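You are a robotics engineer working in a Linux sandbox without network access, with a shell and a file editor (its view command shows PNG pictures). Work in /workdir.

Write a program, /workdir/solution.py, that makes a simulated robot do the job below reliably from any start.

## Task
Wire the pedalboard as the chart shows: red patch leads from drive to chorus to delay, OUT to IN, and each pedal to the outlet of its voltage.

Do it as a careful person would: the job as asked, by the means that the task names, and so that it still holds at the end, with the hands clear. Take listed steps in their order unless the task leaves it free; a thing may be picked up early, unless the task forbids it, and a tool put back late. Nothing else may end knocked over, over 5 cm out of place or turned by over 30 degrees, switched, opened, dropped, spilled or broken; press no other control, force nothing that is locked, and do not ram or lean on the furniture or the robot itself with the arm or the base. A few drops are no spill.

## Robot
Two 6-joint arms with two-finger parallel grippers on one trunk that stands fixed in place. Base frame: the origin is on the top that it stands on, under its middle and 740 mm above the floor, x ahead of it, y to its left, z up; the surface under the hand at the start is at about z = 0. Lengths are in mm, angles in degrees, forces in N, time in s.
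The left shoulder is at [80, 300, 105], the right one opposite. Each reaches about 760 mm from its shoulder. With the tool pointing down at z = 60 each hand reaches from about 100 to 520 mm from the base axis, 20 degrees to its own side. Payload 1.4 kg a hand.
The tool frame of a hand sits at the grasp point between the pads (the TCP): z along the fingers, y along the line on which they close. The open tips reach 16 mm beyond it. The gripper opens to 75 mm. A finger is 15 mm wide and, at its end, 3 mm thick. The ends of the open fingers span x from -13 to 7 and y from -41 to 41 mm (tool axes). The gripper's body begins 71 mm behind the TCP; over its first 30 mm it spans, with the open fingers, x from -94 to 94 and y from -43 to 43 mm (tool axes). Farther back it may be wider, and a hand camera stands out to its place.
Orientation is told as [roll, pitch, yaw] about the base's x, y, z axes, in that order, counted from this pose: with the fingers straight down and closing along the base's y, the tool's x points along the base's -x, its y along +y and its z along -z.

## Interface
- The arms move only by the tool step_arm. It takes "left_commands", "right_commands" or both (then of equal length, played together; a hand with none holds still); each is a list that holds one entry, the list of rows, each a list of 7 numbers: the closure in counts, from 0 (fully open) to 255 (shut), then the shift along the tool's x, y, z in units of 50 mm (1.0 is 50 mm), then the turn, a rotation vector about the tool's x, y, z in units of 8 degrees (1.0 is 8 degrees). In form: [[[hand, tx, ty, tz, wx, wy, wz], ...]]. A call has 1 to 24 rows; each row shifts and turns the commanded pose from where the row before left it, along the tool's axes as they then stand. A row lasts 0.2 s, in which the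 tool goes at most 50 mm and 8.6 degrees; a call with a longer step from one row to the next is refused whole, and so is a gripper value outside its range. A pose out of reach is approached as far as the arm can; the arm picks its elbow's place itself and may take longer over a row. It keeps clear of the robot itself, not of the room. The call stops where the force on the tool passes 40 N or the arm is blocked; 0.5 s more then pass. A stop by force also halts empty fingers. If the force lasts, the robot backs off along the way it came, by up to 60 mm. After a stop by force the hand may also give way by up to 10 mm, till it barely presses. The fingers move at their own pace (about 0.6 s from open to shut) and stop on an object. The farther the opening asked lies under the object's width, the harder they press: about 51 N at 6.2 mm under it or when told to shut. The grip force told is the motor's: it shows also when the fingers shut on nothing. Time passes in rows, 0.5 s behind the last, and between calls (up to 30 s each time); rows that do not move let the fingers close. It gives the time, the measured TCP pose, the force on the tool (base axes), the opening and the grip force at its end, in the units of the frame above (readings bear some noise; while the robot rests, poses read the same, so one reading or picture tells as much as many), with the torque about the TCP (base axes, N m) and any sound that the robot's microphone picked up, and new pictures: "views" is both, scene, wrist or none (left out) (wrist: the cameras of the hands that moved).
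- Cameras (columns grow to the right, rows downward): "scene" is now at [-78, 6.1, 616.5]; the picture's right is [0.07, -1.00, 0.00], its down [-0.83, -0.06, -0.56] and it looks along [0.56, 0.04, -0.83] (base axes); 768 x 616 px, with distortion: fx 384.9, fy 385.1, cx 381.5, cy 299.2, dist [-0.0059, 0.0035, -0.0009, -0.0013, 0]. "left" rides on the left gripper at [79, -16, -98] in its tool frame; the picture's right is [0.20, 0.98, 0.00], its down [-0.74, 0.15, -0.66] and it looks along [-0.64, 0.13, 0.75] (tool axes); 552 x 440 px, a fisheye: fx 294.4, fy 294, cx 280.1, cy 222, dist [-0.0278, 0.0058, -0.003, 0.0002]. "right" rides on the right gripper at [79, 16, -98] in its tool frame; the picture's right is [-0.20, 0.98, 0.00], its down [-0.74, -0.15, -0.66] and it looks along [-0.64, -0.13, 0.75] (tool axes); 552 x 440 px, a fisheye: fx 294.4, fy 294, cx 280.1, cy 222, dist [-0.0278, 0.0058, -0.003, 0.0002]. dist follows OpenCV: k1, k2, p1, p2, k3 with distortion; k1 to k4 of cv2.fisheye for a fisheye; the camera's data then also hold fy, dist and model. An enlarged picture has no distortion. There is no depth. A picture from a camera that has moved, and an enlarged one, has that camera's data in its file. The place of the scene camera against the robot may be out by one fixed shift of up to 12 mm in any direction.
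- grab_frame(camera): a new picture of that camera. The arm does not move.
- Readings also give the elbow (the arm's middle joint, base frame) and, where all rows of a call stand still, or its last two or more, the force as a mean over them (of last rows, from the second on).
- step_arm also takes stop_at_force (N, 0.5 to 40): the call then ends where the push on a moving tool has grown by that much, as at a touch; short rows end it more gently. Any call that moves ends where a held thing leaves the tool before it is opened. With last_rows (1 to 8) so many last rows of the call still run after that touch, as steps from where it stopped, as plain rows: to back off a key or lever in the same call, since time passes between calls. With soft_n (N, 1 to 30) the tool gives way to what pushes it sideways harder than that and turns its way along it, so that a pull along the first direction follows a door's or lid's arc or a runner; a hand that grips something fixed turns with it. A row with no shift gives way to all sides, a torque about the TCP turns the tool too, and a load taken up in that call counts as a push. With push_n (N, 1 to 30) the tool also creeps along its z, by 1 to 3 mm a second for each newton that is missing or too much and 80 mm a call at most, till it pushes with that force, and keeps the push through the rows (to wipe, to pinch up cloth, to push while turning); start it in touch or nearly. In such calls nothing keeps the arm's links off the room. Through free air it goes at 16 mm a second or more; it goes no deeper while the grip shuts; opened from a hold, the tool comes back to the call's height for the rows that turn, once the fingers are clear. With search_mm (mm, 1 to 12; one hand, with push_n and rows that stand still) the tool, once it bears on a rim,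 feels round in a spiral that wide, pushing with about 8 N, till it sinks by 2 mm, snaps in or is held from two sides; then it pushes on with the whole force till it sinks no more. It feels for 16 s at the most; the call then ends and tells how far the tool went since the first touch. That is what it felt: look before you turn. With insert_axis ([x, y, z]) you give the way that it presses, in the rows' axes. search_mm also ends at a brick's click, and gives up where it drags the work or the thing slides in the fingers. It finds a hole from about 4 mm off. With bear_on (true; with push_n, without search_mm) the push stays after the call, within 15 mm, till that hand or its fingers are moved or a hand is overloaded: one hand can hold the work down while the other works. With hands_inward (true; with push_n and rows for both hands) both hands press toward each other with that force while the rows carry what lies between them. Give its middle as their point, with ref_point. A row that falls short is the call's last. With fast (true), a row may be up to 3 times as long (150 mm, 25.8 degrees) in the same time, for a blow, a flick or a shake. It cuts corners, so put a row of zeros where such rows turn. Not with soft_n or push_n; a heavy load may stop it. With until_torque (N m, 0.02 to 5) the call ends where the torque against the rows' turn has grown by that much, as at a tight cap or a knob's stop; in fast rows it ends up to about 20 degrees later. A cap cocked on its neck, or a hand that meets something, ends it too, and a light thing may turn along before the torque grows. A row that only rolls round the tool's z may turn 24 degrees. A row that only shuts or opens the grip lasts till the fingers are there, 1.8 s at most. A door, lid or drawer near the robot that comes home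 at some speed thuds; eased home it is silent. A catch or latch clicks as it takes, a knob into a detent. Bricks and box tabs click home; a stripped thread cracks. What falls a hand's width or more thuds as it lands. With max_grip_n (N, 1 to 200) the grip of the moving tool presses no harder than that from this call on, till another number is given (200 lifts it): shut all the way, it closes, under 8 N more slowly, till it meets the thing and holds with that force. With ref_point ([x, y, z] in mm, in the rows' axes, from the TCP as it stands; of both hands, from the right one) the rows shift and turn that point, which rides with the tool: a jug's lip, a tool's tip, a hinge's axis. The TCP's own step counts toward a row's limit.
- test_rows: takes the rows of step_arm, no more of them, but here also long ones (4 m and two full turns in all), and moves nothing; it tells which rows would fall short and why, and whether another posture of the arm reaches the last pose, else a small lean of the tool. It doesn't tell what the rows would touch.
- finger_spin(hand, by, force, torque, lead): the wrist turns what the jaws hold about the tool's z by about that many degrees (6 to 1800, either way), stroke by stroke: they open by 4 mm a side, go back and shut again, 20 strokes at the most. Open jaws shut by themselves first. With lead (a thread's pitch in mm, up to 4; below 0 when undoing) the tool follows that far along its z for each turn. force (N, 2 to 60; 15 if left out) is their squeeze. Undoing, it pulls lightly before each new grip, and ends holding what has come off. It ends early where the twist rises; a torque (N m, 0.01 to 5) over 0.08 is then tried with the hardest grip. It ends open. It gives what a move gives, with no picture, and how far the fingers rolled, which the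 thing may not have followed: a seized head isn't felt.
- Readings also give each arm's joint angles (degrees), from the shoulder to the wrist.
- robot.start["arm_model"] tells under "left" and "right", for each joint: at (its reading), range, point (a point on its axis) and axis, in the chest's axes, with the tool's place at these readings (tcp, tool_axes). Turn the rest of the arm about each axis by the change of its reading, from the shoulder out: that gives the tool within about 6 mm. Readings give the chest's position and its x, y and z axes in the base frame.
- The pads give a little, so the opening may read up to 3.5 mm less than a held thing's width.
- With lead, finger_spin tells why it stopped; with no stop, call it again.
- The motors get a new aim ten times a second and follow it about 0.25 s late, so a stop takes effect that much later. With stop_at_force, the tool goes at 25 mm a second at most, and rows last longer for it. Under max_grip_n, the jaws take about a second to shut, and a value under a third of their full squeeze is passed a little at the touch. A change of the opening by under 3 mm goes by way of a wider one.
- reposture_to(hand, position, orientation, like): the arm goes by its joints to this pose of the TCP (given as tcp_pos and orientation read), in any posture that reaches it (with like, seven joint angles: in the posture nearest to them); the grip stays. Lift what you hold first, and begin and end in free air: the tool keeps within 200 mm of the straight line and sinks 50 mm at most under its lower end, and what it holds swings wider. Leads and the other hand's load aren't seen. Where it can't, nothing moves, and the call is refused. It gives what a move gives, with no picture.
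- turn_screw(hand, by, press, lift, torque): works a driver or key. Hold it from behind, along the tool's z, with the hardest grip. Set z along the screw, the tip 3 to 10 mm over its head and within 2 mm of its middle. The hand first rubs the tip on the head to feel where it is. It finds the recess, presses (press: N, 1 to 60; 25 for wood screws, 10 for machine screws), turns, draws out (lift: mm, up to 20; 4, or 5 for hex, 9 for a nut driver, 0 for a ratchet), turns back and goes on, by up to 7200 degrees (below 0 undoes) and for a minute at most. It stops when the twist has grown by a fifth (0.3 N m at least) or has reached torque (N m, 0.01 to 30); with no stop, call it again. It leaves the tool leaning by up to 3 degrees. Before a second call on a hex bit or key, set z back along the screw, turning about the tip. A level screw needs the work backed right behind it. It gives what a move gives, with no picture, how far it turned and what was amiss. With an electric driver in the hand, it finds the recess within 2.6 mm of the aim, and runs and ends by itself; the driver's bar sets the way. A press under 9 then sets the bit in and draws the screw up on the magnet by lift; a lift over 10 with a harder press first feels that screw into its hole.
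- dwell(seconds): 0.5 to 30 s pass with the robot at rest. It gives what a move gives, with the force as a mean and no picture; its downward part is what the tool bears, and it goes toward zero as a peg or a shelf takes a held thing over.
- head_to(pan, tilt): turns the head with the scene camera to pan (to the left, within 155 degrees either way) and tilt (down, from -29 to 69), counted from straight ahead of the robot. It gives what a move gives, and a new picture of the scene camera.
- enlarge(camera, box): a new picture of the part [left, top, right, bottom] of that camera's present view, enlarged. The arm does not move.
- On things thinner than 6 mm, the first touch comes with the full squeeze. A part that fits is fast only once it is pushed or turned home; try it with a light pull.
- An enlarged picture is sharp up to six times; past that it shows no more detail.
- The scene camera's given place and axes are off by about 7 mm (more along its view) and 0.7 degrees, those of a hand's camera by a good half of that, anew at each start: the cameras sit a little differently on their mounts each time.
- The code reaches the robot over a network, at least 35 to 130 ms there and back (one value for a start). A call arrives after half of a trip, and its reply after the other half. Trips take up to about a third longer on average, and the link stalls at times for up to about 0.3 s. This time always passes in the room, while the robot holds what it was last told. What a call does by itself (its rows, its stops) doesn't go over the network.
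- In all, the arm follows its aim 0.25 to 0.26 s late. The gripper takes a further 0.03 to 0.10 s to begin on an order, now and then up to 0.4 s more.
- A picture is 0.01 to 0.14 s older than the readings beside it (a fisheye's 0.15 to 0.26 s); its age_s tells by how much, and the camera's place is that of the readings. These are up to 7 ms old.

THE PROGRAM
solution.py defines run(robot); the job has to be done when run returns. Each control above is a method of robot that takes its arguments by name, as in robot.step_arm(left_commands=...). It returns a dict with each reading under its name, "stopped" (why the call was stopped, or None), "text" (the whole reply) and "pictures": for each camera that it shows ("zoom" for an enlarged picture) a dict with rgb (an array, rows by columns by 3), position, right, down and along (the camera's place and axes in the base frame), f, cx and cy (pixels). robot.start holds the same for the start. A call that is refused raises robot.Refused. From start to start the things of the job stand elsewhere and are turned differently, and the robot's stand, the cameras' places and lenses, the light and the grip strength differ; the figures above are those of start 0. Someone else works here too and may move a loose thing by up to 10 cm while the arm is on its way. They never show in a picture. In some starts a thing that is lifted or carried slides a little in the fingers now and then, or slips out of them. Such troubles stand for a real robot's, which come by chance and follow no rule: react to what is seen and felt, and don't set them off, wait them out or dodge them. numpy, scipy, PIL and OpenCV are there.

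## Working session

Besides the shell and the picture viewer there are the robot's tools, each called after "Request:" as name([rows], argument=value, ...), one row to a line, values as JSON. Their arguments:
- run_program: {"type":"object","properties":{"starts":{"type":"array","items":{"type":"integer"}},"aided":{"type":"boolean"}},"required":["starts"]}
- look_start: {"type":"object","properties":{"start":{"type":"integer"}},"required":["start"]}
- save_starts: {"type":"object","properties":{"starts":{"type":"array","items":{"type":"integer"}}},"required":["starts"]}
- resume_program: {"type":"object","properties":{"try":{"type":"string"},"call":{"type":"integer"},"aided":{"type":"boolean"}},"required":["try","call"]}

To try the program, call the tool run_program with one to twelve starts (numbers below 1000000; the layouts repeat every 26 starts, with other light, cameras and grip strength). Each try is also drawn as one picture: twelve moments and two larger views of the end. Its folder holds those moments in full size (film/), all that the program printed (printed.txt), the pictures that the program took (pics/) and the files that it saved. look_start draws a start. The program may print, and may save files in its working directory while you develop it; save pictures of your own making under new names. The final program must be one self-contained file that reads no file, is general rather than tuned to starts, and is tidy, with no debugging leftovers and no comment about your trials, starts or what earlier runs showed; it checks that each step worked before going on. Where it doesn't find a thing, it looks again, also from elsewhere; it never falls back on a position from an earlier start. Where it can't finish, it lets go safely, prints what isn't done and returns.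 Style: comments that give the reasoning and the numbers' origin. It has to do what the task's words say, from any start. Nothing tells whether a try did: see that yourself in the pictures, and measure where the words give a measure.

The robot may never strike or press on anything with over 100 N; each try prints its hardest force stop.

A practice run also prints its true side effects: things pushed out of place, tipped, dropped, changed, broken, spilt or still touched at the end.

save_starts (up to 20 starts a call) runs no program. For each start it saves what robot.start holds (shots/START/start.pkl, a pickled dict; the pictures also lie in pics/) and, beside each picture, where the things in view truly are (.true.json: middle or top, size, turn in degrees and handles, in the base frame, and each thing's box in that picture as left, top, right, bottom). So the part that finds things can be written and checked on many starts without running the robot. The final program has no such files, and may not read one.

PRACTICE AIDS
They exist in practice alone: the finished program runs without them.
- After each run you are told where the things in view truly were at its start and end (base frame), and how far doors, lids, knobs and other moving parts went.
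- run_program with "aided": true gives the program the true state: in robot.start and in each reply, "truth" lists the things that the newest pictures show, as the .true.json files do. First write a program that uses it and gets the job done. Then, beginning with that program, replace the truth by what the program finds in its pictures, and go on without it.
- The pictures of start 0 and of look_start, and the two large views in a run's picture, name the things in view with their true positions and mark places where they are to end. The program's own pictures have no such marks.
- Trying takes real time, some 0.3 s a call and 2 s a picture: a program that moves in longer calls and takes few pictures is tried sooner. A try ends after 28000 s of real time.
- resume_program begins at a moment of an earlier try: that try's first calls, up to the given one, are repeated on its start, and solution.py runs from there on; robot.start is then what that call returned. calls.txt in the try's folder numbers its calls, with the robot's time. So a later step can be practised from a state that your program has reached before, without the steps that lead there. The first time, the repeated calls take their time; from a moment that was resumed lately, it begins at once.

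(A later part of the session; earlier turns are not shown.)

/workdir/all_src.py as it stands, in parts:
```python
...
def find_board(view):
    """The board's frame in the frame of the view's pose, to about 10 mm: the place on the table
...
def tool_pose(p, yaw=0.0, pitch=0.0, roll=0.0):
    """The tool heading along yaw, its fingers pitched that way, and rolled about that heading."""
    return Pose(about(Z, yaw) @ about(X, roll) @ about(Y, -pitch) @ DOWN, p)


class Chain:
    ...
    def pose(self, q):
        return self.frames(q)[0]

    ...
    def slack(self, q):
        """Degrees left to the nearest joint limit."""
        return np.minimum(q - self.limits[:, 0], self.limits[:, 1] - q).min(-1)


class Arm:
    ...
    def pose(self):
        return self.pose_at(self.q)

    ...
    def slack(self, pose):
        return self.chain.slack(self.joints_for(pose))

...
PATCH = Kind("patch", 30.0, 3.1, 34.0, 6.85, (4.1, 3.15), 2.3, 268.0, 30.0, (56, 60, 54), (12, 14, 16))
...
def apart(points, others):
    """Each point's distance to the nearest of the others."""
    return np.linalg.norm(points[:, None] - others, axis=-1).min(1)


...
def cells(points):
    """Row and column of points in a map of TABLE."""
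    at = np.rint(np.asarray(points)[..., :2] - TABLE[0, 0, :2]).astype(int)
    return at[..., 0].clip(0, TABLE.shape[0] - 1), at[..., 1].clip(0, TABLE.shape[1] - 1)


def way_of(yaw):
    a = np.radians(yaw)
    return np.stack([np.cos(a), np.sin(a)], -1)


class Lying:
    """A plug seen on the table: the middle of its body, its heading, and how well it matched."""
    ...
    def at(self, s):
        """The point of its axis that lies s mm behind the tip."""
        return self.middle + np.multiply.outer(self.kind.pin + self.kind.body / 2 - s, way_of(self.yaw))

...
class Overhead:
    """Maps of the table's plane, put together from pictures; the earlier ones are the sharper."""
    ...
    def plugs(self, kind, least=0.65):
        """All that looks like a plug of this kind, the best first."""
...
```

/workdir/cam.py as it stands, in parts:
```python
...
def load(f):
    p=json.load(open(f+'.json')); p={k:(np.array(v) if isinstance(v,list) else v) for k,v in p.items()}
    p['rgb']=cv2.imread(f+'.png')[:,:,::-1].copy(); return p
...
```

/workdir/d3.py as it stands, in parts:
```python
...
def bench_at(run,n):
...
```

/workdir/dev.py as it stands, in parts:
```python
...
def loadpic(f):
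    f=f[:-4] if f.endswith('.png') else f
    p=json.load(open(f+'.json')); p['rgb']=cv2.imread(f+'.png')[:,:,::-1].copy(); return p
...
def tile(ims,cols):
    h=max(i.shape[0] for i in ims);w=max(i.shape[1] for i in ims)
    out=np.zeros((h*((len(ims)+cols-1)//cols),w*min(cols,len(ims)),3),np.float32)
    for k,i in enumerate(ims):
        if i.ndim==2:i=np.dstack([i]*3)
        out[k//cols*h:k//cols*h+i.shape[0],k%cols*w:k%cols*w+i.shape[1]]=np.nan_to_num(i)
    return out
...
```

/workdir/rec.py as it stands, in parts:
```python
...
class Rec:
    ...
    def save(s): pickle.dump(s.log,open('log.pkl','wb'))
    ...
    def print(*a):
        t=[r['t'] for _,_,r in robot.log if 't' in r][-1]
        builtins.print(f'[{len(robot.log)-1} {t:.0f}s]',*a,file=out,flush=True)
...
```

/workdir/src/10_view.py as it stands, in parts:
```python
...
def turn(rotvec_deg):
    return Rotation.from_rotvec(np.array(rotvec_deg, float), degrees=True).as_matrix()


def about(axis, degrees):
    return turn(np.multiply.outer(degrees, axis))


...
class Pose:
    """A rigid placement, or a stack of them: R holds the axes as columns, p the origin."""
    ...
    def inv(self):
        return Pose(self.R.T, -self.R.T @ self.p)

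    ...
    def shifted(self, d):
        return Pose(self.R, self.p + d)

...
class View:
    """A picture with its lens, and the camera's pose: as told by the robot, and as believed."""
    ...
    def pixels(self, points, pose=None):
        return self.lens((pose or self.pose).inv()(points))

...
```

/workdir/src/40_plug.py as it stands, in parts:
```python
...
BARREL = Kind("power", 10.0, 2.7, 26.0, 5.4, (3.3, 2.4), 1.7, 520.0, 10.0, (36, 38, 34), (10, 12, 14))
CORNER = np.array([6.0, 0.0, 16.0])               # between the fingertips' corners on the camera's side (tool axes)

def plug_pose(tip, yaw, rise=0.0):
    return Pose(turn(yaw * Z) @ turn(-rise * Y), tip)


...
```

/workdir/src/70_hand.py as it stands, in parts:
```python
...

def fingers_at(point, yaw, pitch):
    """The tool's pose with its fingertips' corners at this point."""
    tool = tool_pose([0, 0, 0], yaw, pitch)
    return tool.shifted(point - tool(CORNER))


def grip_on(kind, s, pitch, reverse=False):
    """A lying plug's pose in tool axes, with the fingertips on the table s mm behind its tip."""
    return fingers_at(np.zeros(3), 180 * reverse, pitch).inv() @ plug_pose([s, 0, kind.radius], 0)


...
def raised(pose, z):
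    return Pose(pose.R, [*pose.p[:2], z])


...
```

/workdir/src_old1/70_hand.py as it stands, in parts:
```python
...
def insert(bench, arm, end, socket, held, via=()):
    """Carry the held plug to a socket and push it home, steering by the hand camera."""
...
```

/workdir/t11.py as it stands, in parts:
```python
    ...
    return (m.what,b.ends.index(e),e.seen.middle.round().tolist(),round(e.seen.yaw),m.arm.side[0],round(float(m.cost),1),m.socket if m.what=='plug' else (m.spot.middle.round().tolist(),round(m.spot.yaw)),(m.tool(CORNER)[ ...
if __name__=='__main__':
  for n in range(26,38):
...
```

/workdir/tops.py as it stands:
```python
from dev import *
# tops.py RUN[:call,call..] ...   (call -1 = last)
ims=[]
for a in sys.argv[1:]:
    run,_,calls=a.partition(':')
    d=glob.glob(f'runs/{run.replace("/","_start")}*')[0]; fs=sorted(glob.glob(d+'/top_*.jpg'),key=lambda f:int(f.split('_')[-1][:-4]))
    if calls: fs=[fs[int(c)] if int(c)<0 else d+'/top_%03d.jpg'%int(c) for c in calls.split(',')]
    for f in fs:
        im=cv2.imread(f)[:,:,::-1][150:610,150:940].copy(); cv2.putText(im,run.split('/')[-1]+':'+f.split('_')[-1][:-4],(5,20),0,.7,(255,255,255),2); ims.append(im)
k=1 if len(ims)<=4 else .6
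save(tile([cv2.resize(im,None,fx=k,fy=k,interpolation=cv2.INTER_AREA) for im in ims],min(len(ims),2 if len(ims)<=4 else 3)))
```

```bash
cd /workdir && python - <<'E'
p='src/70_hand.py'; s=open(p).read()
s=s.replace('''def fingers_at(point, yaw, pitch):''','''def fingers_at(point, yaw, pitch, roll=0.0):''').replace('''    tool = tool_pose([0, 0, 0], yaw, pitch)
    return tool.shifted(point - tool(CORNER))''','''    return tool_pose(point, yaw, pitch, roll) @ Pose(p=-CORNER)''')
s=s.replace("    return Pose(pose.R, [*pose.p[:2], z])","    return Pose(pose.R, pose.p * [1, 1, 0] + z * Z)")
open(p,'w').write(s)
p='src/40_plug.py'; s=open(p).read()
s=s.replace("Pose(turn(yaw * Z) @ turn(-rise * Y), tip)","Pose(about(Z, yaw), tip)").replace("def plug_pose(tip, yaw, rise=0.0)","def plug_pose(tip, yaw)")
open(p,'w').write(s)
E
cat > t21.py <<'E'
from d3 import *
for k in range(26):
    f=glob.glob(f'shots/{k}/pics/000_scene.true.json')
    if not f: print(k,None); continue
    t=[t for t in json.load(open(f[0]))['things'] if t['name']=='pedalboard'][0]
    yaw=(t['yaw']+90+90)%180-90; B=Pose(turn(yaw*Z),[*t['centre'][:2],0])@Pose(p=[-62,0,0]); print(k,B.inv().p[:2].round(),round(-yaw),end=' | ')
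b=bench_at('015/55',239)
print()
xs=np.arange(-40,-330,-30); ys=np.arange(330,-440,-30)
for arm in b.arms:
  for yaw in (-90,-45,0,45,90):
    print(arm.side,yaw)
    for x in xs:
        row=''
        for y in ys:
            c='.'
            for pitch,ch in ((30,'o'),(20,'#')):
                tool=Lying(BARREL,[x,y],yaw).pose@grip_on(BARREL,36,pitch).inv()
                if min(arm.slack(tool),arm.slack(tool.shifted(55*Z)))>3: c=ch
            row+=c
        print('  ',row,x)
  break
print(ys)
E
python t21.py
```

```text
0 [-396.  -83.] 0 | 1 [-401.   20.] -1 | 2 [-409.   -3.] 0 | 3 [-403.  -16.] 1 | 4 [-409.   -3.] 0 | 5 [-409.  -53.] 0 | 6 [-399. -113.] 1 | 7 [-409. -103.] 0 | 8 [-350. -211.] 1 | 9 [-353.  -71.] 0 | 10 [-351.  -60.] 0 | 11 [-401.   11.] -1 | 12 [-409.  -53.] 0 | 13 [-400.  -51.] 1 | 14 [-400.  -10.] 0 | 15 [-409.   -3.] 0 | 16 [-400.   19.] -1 | 17 [-348.  -43.] -1 | 18 [-402. -135.] 1 | 19 [-351.   17.] 1 | 20 [-399.    2.] 0 | 21 [-404.   15.] -1 | 22 [-398. -143.] 0 | 23 [-395.  -74.] 0 | 24 [-399.  -52.] -1 | 25 [-398.    6.] 0 | 
left -90
   #################oo....... -40
   ##################o....... -70
   ##################oo...... -100
   ###################o...... -130
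   .##################oo..... -160
   .##################oo..... -190
   .###################o..... -220
   ...#################oo.... -250
   ....################oo.... -280
   ....################oo.... -310
left -45
   #################oo....... -40
   ##################oo...... -70
   ##################oo...... -100
   ###################o...... -130
   ###################o...... -160
   ###################oo..... -190
   ###################oo..... -220
   ####################o..... -250
   ...#################o..... -280
   ....################o..... -310
left 0
   ################o......... -40
   #################o........ -70
   #################o........ -100
   ##################........ -130
   ##################........ -160
   ##################........ -190
   ##################........ -220
   ##################........ -250
   ....##############........ -280
   .....############......... -310
left 45
   ##############............ -40
   ##############............ -70
   ##############............ -100
   ##############............ -130
   #############............. -160
   ###########............... -190
   ########.................. -220
   ######.................... -250
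   #......................... -280
   .......................... -310
left 90
   #####..................... -40
   #####..................... -70
   ####...................... -100
   ####...................... -130
   ###....................... -160
   ###....................... -190
   ###....................... -220
   #......................... -250
   .......................... -280
   .......................... -310
[ 330  300  270  240  210  180  150  120   90   60   30    0  -30  -60  -90 -120 -150 -180 -210 -240 -270 -300 -330 -360 -390 -420]
```

```bash
cd /workdir && python tops.py 015/52:26,64,98,130,151,195,286,-1 015/69:35,90,101,-1
```

```text
(no output)
```

View /workdir/v/a.png

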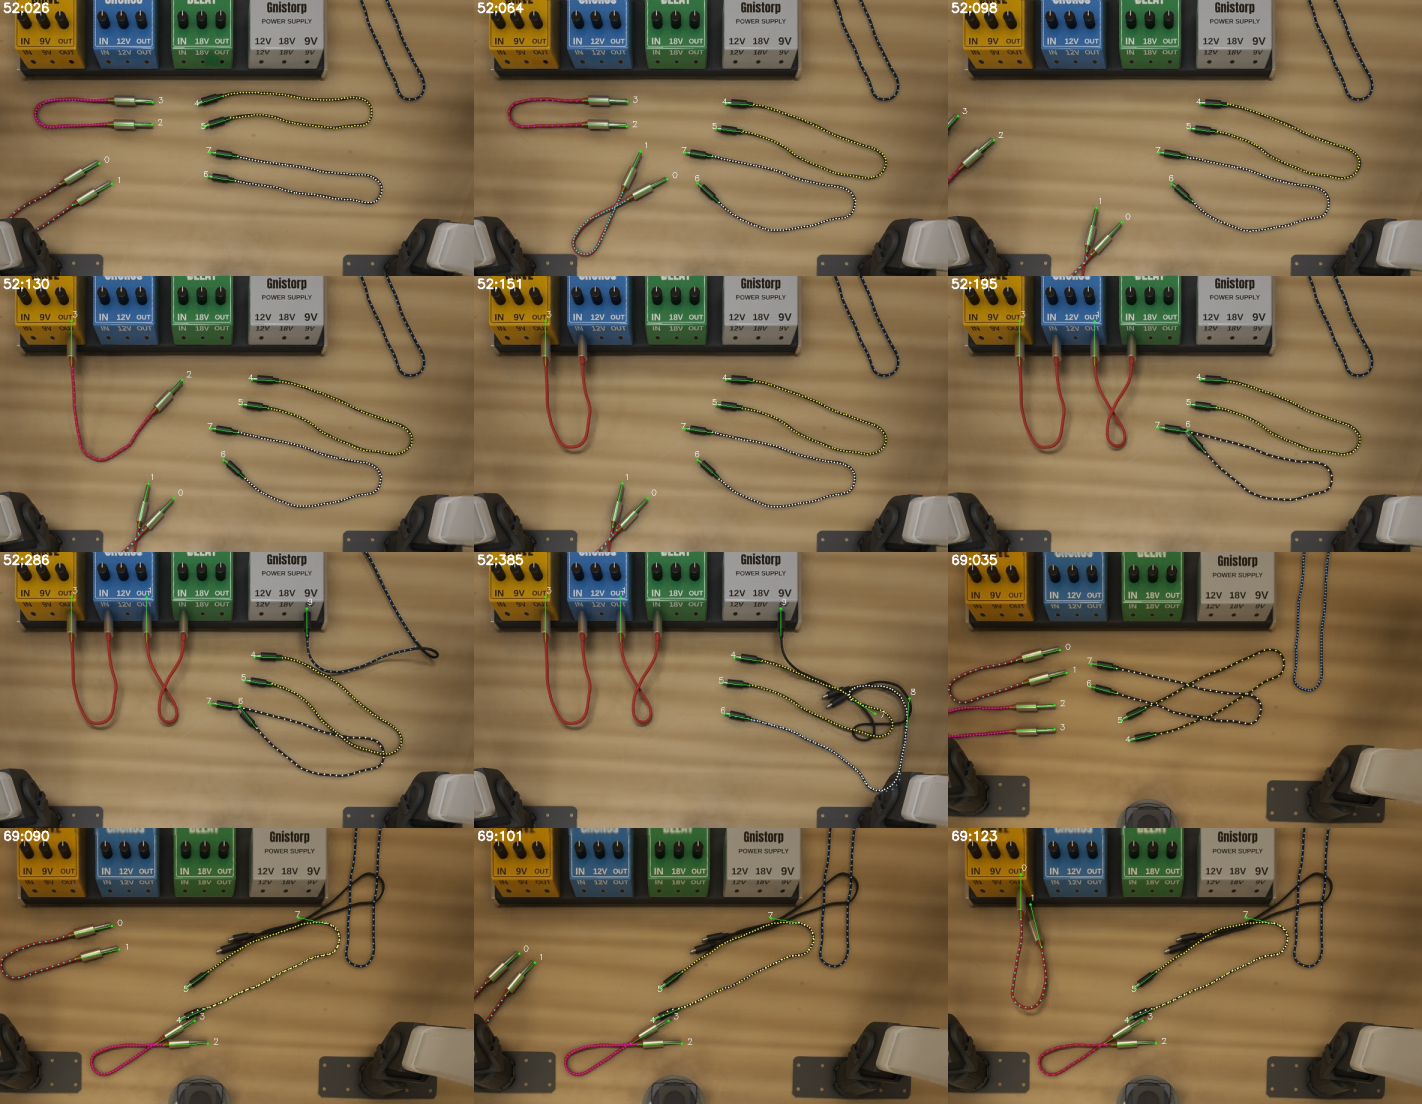

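```bash
cd /workdir && cat m26.py; cat > t22.py <<'E'
from d3 import *
for k in range(26):
    th=json.load(open(f'shots/{k}/pics/000_scene.true.json'))['things']
    t=[t for t in th if t['name']=='pedalboard'][0]
    yaw=(t['yaw']+90+90)%180-90; B=(Pose(turn(yaw*Z),[*t['centre'][:2],0])@Pose(p=[-62+27.5-27.5,0,0])).inv()
    print(k,B.p[:2].round().astype(int),' '.join('%s(%d,%d)'%(t['name'][0],*B(t['centre'])[:2]) for t in th if 'plug' in t['name']))
E
python t22.py; python m26.py
```

```text
from dev import *
ims=[]
for n in range(26):
    s=View(loadpic(f'shots/{n}/pics/000_scene.png')); B=find_board(s); s.pose=B.inv()@s.told; coarse_register(s,[12]*3+[.8]*3)
    g=grid([-20,-70,3],-Y,-X,440,270,1.7); im=np.nan_to_num(s.sample(g)); cv2.putText(im,str(n),(5,22),0,.8,(255,255,255),2); ims.append(im)
save(tile(ims[:12],3),'a'); save(tile(ims[12:],3),'b')
0 [-396  -83] p(-167,156) p(-201,135) p(-47,70) p(-87,71) b(-175,-78) b(-135,-84) b(-82,-72) b(-44,-60) b(201,-282) b(216,-319)
1 [-401   20] p(-178,123) p(-218,116) p(-49,176) p(-89,184) b(-176,-56) b(-136,-59) b(-88,-33) b(-49,-38) b(13,-287) b(15,-327)
2 [-409   -3] p(-146,136) p(-178,111) p(-54,154) p(-94,152) b(-183,-57) b(-144,-49) b(-95,-42) b(-61,-21) b(8,-351) b(6,-391)
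3 [-403  -16] p(-131,202) p(-171,206) p(-139,93) p(-175,74) b(-174,-86) b(-135,-93) b(-73,-8) b(-33,-8) b(217,-247) b(201,-284)
4 [-409   -3] p(-181,114) p(-219,102) p(-44,204) p(-83,202) b(-99,75) b(-59,73) b(-82,-19) b(-45,-4) b(56,-345) b(48,-384)
5 [-409  -53] p(-172,74) p(-212,74) p(-51,124) p(-91,130) b(-191,-146) b(-154,-125) b(-79,-41) b(-39,-45) b(40,-315) b(16,-349)
6 [-399 -113] p(-189,144) p(-224,162) p(-64,208) p(-103,200) b(-102,108) b(-63,100) b(-88,-65) b(-50,-56) b(124,-319) b(148,-352)
7 [-409 -103] p(-176,84) p(-216,85) p(-67,96) p(-103,79) b(-226,-13) b(-188,0) b(-109,-64) b(-76,-86) b(194,-266) b(179,-302)
8 [-350 -211] p(-150,38) p(-187,21) p(-54,60) p(-92,55) b(-213,-112) b(-180,-96) b(-82,-143) b(-45,-149) b(125,-350) b(114,-391)
9 [-353  -71] p(-119,105) p(-158,110) p(-41,106) p(-81,103) b(-177,-66) b(-138,-57) b(-89,-50) b(-55,-30) b(-29,-289) b(-46,-327)
10 [-351  -60] p(-126,217) p(-165,214) p(-40,169) p(-80,162) b(-161,-86) b(-121,-93) b(-139,24) b(-104,45) b(84,-325) b(97,-363)
11 [-401   11] p(-210,142) p(-236,158) p(-107,110) p(-140,110) b(-191,-38) b(-148,-42) b(-104,-16) b(-65,-22) b(199,-250) b(222,-283)
12 [-409  -53] p(-166,147) p(-205,154) p(-48,157) p(-86,151) b(-178,-87) b(-135,-69) b(-141,49) b(-100,36) b(80,-330) b(102,-363)
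13 [-400  -51] p(-183,61) p(-221,74) p(-63,153) p(-102,162) b(-131,72) b(-93,59) b(-122,-119) b(-81,-120) b(102,-286) b(105,-326)
14 [-400  -10] p(-220,41) p(-258,54) p(-68,156) p(-104,139) b(-186,-95) b(-147,-101) b(-117,22) b(-79,33) b(7,-361) b(7,-402)
15 [-409   -3] p(-128,73) p(-168,72) p(-47,153) p(-86,162) b(-193,-20) b(-156,-6) b(-106,-120) b(-70,-102) b(180,-290) b(201,-324)
16 [-400   19] p(-163,129) p(-197,108) p(-45,191) p(-85,199) b(-179,28) b(-141,36) b(-87,54) b(-47,65) b(33,-317) b(10,-351)
17 [-348  -43] p(-135,147) p(-175,148) p(-48,138) p(-86,127) b(-184,-34) b(-146,-20) b(-107,30) b(-67,27) b(163,-307) b(160,-347)
18 [-402 -135] p(-179,107) p(-214,88) p(-72,81) p(-109,97) b(-220,-9) b(-186,9) b(-114,-76) b(-76,-81) b(175,-314) b(163,-351)
19 [-351   17] p(-108,232) p(-148,233) p(-138,69) p(-178,64) b(-174,-29) b(-137,-15) b(-79,74) b(-45,52) b(147,-347) b(125,-380)
20 [-399    2] p(-130,227) p(-170,227) p(-76,101) p(-113,86) b(-170,-43) b(-128,-46) b(-95,-20) b(-56,-31) b(56,-294) b(70,-332)
21 [-404   15] p(-165,185) p(-198,161) p(-46,181) p(-85,173) b(-195,30) b(-155,21) b(-85,-11) b(-45,-13) b(72,-349) b(97,-380)
22 [-398 -143] p(-127,150) p(-163,132) p(-38,154) p(-78,156) b(-208,3) b(-170,17) b(-100,51) b(-62,64) b(202,-288) b(187,-325)
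23 [-395  -74] p(-166,99) p(-202,82) p(-49,67) p(-87,79) b(-167,-72) b(-128,-80) b(-88,-77) b(-49,-69) b(57,-284) b(69,-323)
24 [-399  -52] p(-141,161) p(-180,173) p(-57,119) p(-97,120) b(-77,42) b(-37,33) b(-122,-38) b(-85,-61) b(158,-288) b(146,-332)
25 [-398    6] p(-161,132) p(-200,139) p(-51,219) p(-90,208) b(-109,119) b(-70,127) b(-77,-7) b(-37,-7) b(2,-306) b(5,-346)
```

View /workdir/v/a.png

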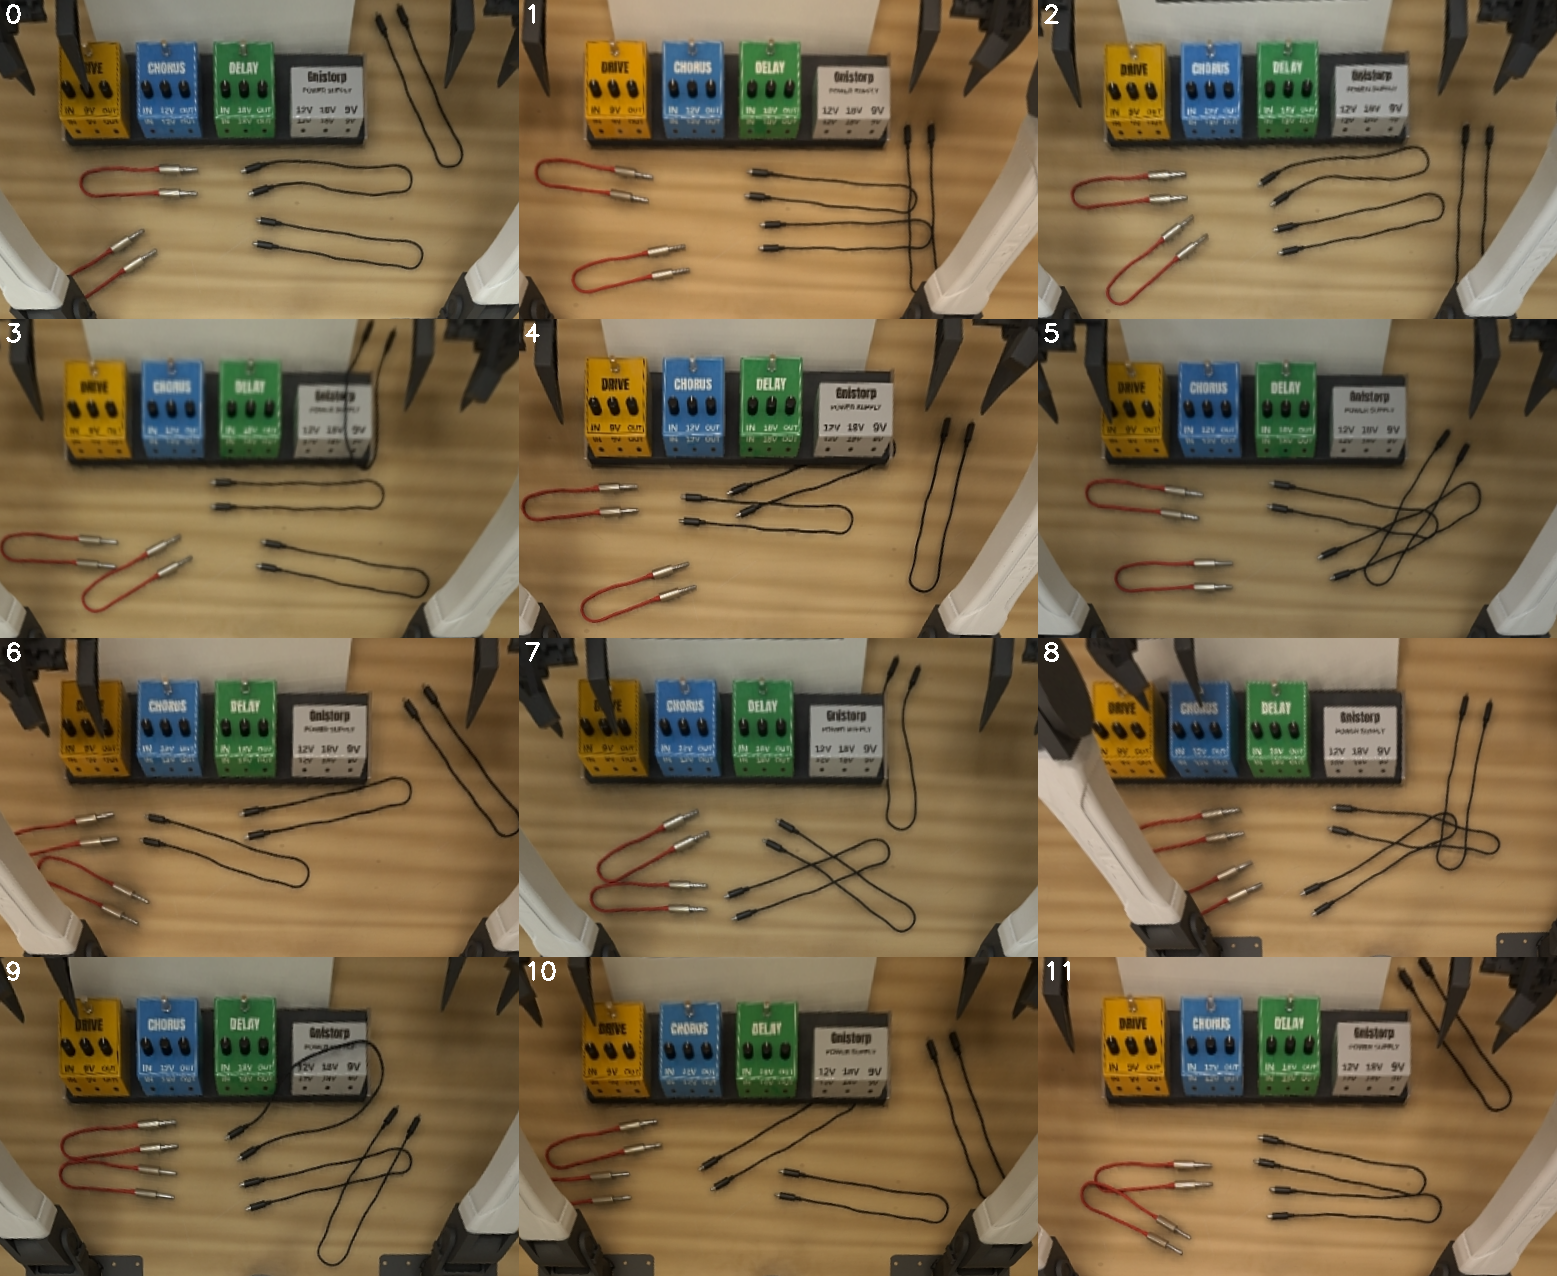

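```bash
cd /workdir && python tops.py 015/56:26,37,48,60,206,228 015/61:29,40,52,72,237,-1; grep STEP runs/015_start56/out.txt | head -3;  grep STEP runs/015_start61/out.txt | head -4
```

```text
[26 31s] STEP tow 9 [-72.6 -22.3] 115 right cost 29.8 ([-80.0, -124.0], 99) ([-65.0, -93.0], [-92.0, -195.0])
[37 47s] STEP tow 5 [-76.5 -22.4] 106 right cost 5.4 ([-128.0, -195.0], 108) ([-139.0, -223.0], [-186.0, -397.0])
[48 65s] STEP tow 4 [-94.6 -79.3] 85 right cost 4.2 ([-77.0, -117.0], 128) ([-97.0, -123.0], [-49.0, -150.0])
[29 35s] STEP tow 6 [-170.2  -64.6] 107 right cost 5.4 ([-158.0, -118.0], 107) ([-115.0, -311.0], [-101.0, -364.0])
[40 49s] STEP tow 5 [-81.6 -50. ] 121 right cost 23.8 ([-65.0, -125.0], 97) ([-61.0, -88.0], [-61.0, -168.0])
[52 71s] STEP tow 4 [-47.  -29.3] 122 right cost 10.8 ([-41.0, -174.0], 88) ([67.0, -298.0], [-96.0, -461.0])
[62 85s] STEP tow 4 [-47.1 -29.2] 122 right cost 14.1 ([-40.0, -174.0], 88) ([67.0, -297.0], [-95.0, -460.0])
```

View /workdir/v/a.png

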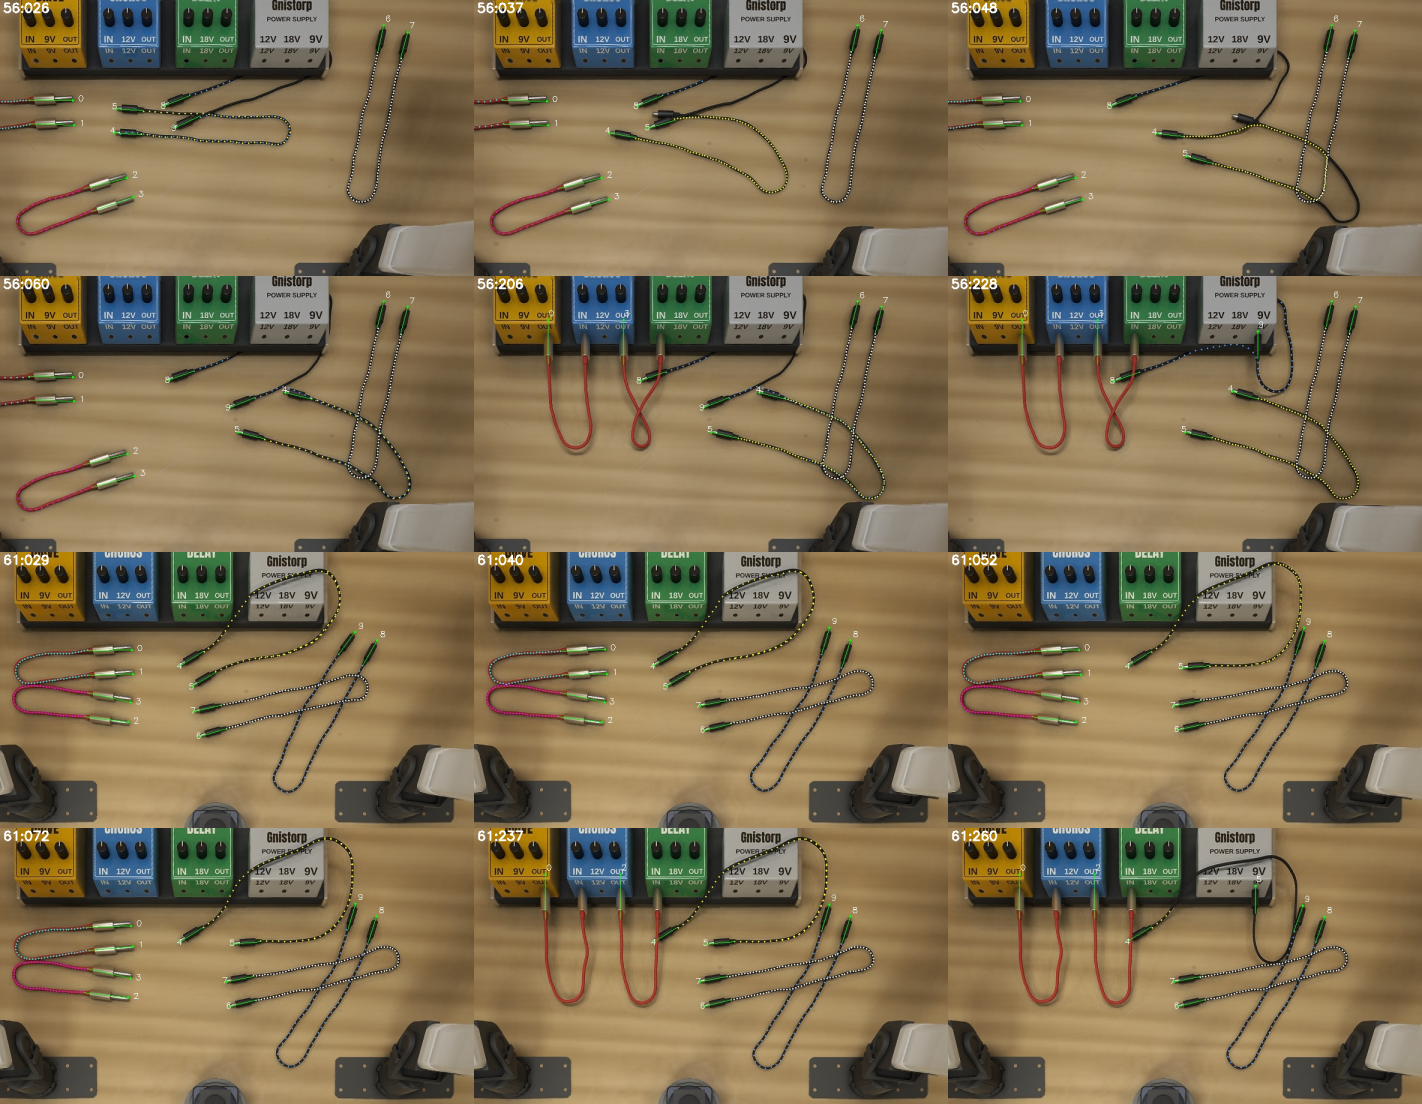

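```bash
cd /workdir && cat > t23.py <<'E'
from d3 import *
log=loadlog('015_start55')
ims=[cv2.resize(pic(log,i).rgb,(552,440)) for i in (182,181,192,198,209,227)]
for f in (3,24):
    s=View(loadpic(f'shots/{f}/pics/000_scene.png')); B=find_board(s); c=s.pixels(B([30,-200,30]),s.told).astype(int)
    ims.append(cv2.resize(s.rgb[c[1]-88:c[1]+88,c[0]-110:c[0]+110],(552,440),interpolation=cv2.INTER_CUBIC))
    
ims.append(cv2.resize(pic(log,2+[i for i,l in enumerate(log) if l[0]=='head_to'][0]).rgb,(552,440)))
save(tile(ims,3))
E
python t23.py
```

```text
(no output)
```

View /workdir/v/a.png

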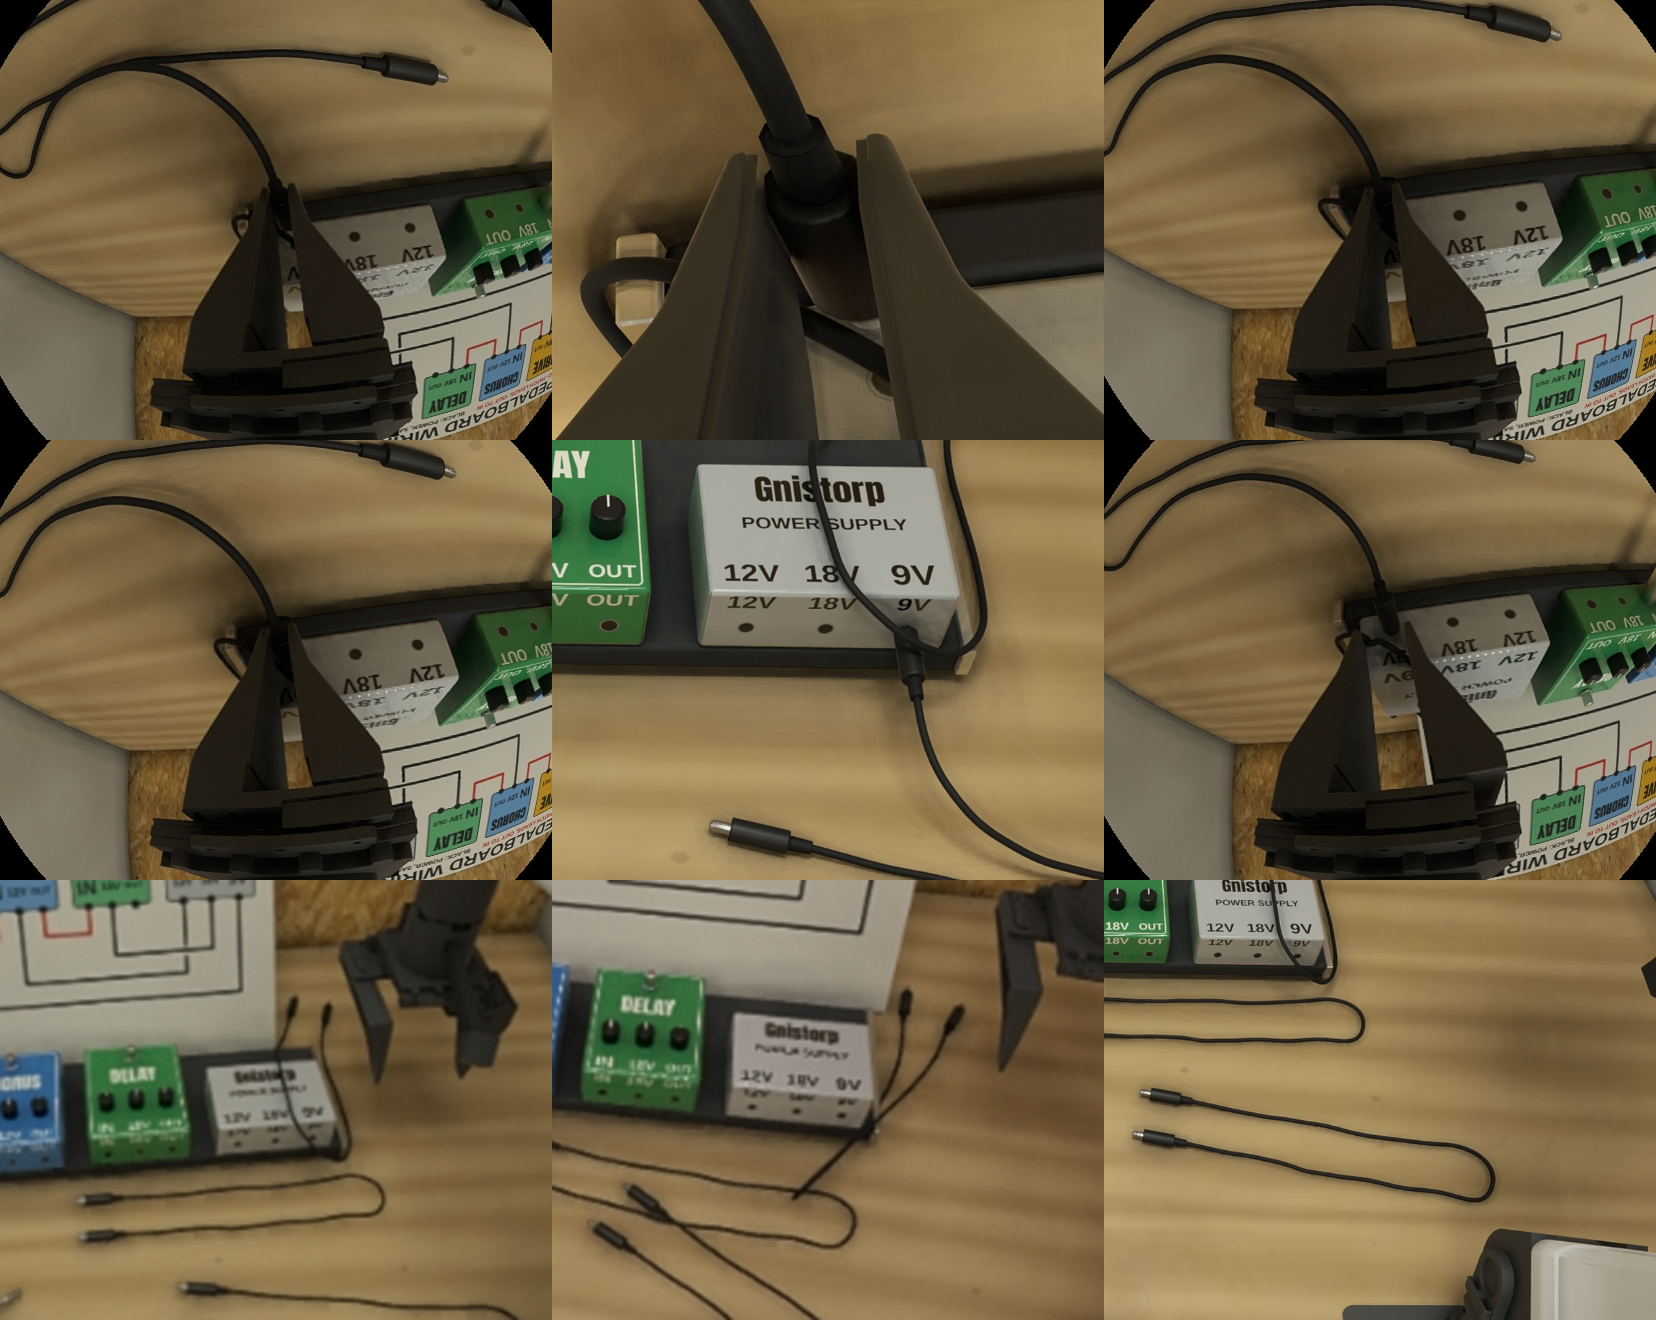

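```bash
cd /workdir && cat > mkset.py <<'E'
# labelled set: overhead rgb + true loose plugs in W for every look of the given aided runs
from d3 import *
import re
os.makedirs('set',exist_ok=True)
def true_plugs(b):
    th=b.truth['things'] if isinstance(b.truth,dict) else b.truth
    t=[t for t in th if t['name']=='pedalboard'][0]
    yaw=(t['yaw']+90+90)%180-90; B=(Pose(turn(yaw*Z),[*t['centre'][:2],0])@Pose(p=[-62,0,0])).inv()
    out=[];lead=-1
    for t in th:
        if 'lead' in t['name']: lead+=1
        if 'plug' in t['name']: out.append((t['name'][0],lead,*B(t['centre']),t.get('yaw',0)-yaw,t.get('tilt',0)))
    return out
if __name__=='__main__':
  for d in sorted(glob.glob(f'runs/{sys.argv[1]}_*')):
    run=d[5:].replace('_start','/')
    for n in sorted(int(f.split('_')[-1][:-4]) for f in glob.glob(d+'/top_*.jpg')):
        import d3; d3.identify=lambda *a:None
        b=bench_at(run,n)
        cv2.imwrite(f'set/{run.replace("/","_")}_{n:03d}.png',(b.overhead.rgb-3).clip(0,255).round().astype(np.uint8))
        pickle.dump(dict(plugs=true_plugs(b),eye=b.scene.pose.p,sockets=[e.socket for e in b.ends]),open(f'set/{run.replace("/","_")}_{n:03d}.pkl','wb'))
E
time python mkset.py 015; ls set | wc -l; python -c "
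import pickle;print(pickle.load(open('set/015_52_195.pkl','rb')))"; python - <<'E'
import sys; sys.path.insert(0,'/workdir')
from d3 import *
b=bench_at('015/52',195); print(b.truth if isinstance(b.truth,dict) else b.truth[:4])
E
```

```text
49
{'plugs': [('p', 0, np.float64(-15.0), np.float64(-20.0), np.float64(40.0), 91.0, 89), ('p', 0, np.float64(-16.0), np.float64(38.0), np.float64(40.0), 90.0, 90), ('p', 1, np.float64(-16.0), np.float64(156.0), np.float64(40.0), -82.0, 90), ('p', 1, np.float64(-16.0), np.float64(98.0), np.float64(40.0), 91.0, 90), ('b', 2, np.float64(-156.0), np.float64(-124.0), np.float64(5.0), 134.0, 90), ('b', 2, np.float64(-133.0), np.float64(-85.0), np.float64(5.0), 171.0, 90), ('b', 3, np.float64(-95.0), np.float64(-136.0), np.float64(6.0), 3.0, 90), ('b', 3, np.float64(-51.0), np.float64(-152.0), np.float64(6.0), 61.0, 90), ('b', 4, np.float64(201.0), np.float64(-282.0), np.float64(6.0), -60.0, 90), ('b', 4, np.float64(216.0), np.float64(-319.0), np.float64(6.0), -56.0, 90)], 'eye': array([-456.15994677,  -73.95057179,  612.25031791]), 'sockets': [('delay', 0), ('chorus', 2), ('chorus', 0), ('drive', 2), None, None, None, None, None, None]}
[{'name': 'red patch lead', 'centre': [285.0, 92.0, 28.0], 'corners': [[345.0, 121.0, 40.0], [232.0, 99.0, 19.0], [235.0, 81.0, 9.0], [346.0, 63.0, 41.0]], 'top_z': 41.0}, {'name': 'patch plug', 'centre': [381.0, 63.0, 40.0], 'size': [14.0, 14.0, 74.0], 'yaw': 91.0, 'tilt': 89, 'foot_top_z': [30.0, 50.0]}, {'name': 'patch plug', 'centre': [380.0, 121.0, 40.0], 'size': [14.0, 14.0, 74.0], 'yaw': 90.0, 'tilt': 90, 'foot_top_z': [32.0, 48.0]}, {'name': 'red patch lead', 'centre': [279.0, 207.0, 29.0], 'corners': [[345.0, 239.0, 40.0], [231.0, 222.0, 21.0], [230.0, 188.0, 20.0], [345.0, 181.0, 40.0]], 'top_z':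 40.0}]Traceback (most recent call last):
  File "/workdir/mkset.py", line 21, in <module>
    pickle.dump(dict(plugs=true_plugs(b),eye=b.scene.pose.p,sockets=[e.socket for e in b.ends]),open(f'set/{run.replace("/","_")}_{n:03d}.pkl','wb'))
                           ~~~~~~~~~~^^^
  File "/workdir/mkset.py", line 7, in true_plugs
    t=[t for t in th if t['name']=='pedalboard'][0]
      ~~~~~~~~~~~~~~~~~~~~~~~~~~~~~~~~~~~~~~~~~~^^^
IndexError: list index out of range

real	0m9.688s
user	0m9.581s
sys	0m0.364s
```

```bash
cd /workdir && python - <<'E'
s=open('mkset.py').read()
s=s.replace('''    t=[t for t in th if t['name']=='pedalboard'][0]
    yaw=(t['yaw']+90+90)%180-90; B=(Pose(turn(yaw*Z),[*t['centre'][:2],0])@Pose(p=[-62,0,0])).inv()
''','''    global B,yaw
    for t in [t for t in th if t['name']=='pedalboard']:
        yaw=(t['yaw']+90+90)%180-90; B=(Pose(turn(yaw*Z),[*t['centre'][:2],0])@Pose(p=[-62,0,0])).inv()
''')
s=s.replace("        b=bench_at(run,n)\n","        b=bench_at(run,n)\n        if not b.truth: continue\n")
open('mkset.py','w').write(s)
E
time python mkset.py 015; ls set | wc -l
cat > t24.py <<'E'
from d3 import *
class Flat:
    def __init__(s,rgb): s.rgb=rgb.astype(np.float32)
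    def sample(s,p): return s.rgb
def load(f): return Overhead([Flat(cv2.imread(f[:-4]+'.png'))]),pickle.load(open(f[:-4]+'.pkl','rb'))
if __name__=='__main__':
  R={PATCH:[],BARREL:[]}
  for f in sorted(glob.glob('set/*.pkl'))[::4]:
    o,d=load(f)
    for kind,c in ((PATCH,'p'),(BARREL,'b')):
        T=np.array([p[2:5] for p in d['plugs'] if p[0]==c and p[4]<9]).reshape(-1,3)
        for p in o.plugs(kind,0.9):
            if len(T) and apart(p.middle[None],T[:,:2])[0]<25:
                t=T[np.linalg.norm(T[:,:2]-p.middle,axis=1).argmin()]
                R[kind].append([*(t[:2]-p.middle),*way_of(p.yaw),*((p.middle-d['eye'][:2])/d['eye'][2])])
  for kind,r in R.items():
    r=np.array(r); n=len(r)
    A=np.r_[np.c_[np.ones(n),np.zeros(n),r[:,2],r[:,4]],np.c_[np.zeros(n),np.ones(n),r[:,3],r[:,5]]]; y=np.r_[r[:,0],r[:,1]]
    x=np.linalg.lstsq(A,y,rcond=None)[0]; print(kind.name,n,x,(A@x-y).reshape(2,-1).std(1))
E
time python t24.py
```

```text
354
patch 63 [-5.6  -1.86  8.92 -4.13] [2.03 1.5 ]
power 197 [-6.84 -0.56 -0.49 -0.72] [1.17 1.23]
real	0m56.660s
user	0m57.575s
sys	0m0.892s

real	0m19.660s
user	0m19.724s
sys	0m0.076s
```

```bash
cd /workdir && cat > t25.py <<'E'
from t24 import *
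def truth(d,kind):
    return np.array([np.array(p[2:5])+[6.8,0.6,0] for p in d['plugs'] if p[0]==kind.name[0].replace('p','p') and False or p[0]==('p' if kind is PATCH else 'b') and p[4]<25]).reshape(-1,3)
def evaluate(kind,files,least=0.6):
    miss,false,good=[],[],[]
    for f in files:
        o,d=load(f); T=truth(d,kind); P=o.plugs(kind,least)
        cen=lambda p:p.at(kind.length/2)
        used=set()
        for t in T:
            j=[k for k,p in enumerate(P) if np.linalg.norm(cen(p)-t[:2])<(7 if kind is BARREL else 9)]
            crop=np.ascontiguousarray(cv2.getRectSubPix(o.rgb,(90,90),tuple(float(v) for v in cells(t)[::-1])))
            if j: used.add(j[0]); good.append((P[j[0]].score,f,crop,P[j[0]],t))
            else: miss.append((0,f,crop,None,t))
        for k,p in enumerate(P):
            if k not in used and p.middle[0]<300: false.append((p.score,f,cv2.getRectSubPix(o.rgb,(90,90),tuple(float(v) for v in cells(cen(p))[::-1])),p,cen(p)))
    return good,miss,false
def uniq(l):
    out=[]
    for x in l:
        if not any(x[1][:10]==y[1][:10] and np.linalg.norm(x[4][:2]-y[4][:2])<2.5 and np.abs(x[2]-y[2]).mean()<4 for y in out): out.append(x)
    return out
def show(l,name='a',cols=9):
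    ims=[]
    for s,f,crop,p,t in l:
        im=cv2.resize((crop/255)**.7*255,None,fx=2,fy=2,interpolation=cv2.INTER_CUBIC)
        if p is not None:
            P=lambda q:tuple(int(v) for v in ((q-t[:2])[::-1]+45)*2)
            cv2.circle(im,P(p.at(-3.)),2,(0,255,0),-1);cv2.circle(im,P(p.at(p.kind.length)),1,(0,255,0),-1)
        cv2.putText(im,'%s %.2f'%(f[8:-4],s),(2,12),0,.42,(255,255,255),1); ims.append(im)
    save(tile(ims,cols),name)
if __name__=='__main__':
    kind=BARREL if sys.argv[1]=='b' else PATCH
    g,m,f=[uniq(x) for x in evaluate(kind,sorted(glob.glob('set/*.pkl')))]
    print(len(g),len(m),len(f)); print('good',np.histogram([x[0] for x in g],np.arange(.6,1.01,.05))[0]); print('false',np.histogram([x[0] for x in f],np.arange(.6,1.01,.05))[0])
    show(m[::max(1,len(m)//26)][:27]+sorted(g,key=lambda x:x[0])[:18]+sorted(f,key=lambda x:-x[0])[:18])
E
time python t25.py b
```

```text
257 19 302
good [  0   1   6   6   3  12   8 221]
false [  1 117  40  58  57  27   2   0]
real	0m55.852s
user	0m55.284s
sys	0m0.503s
```

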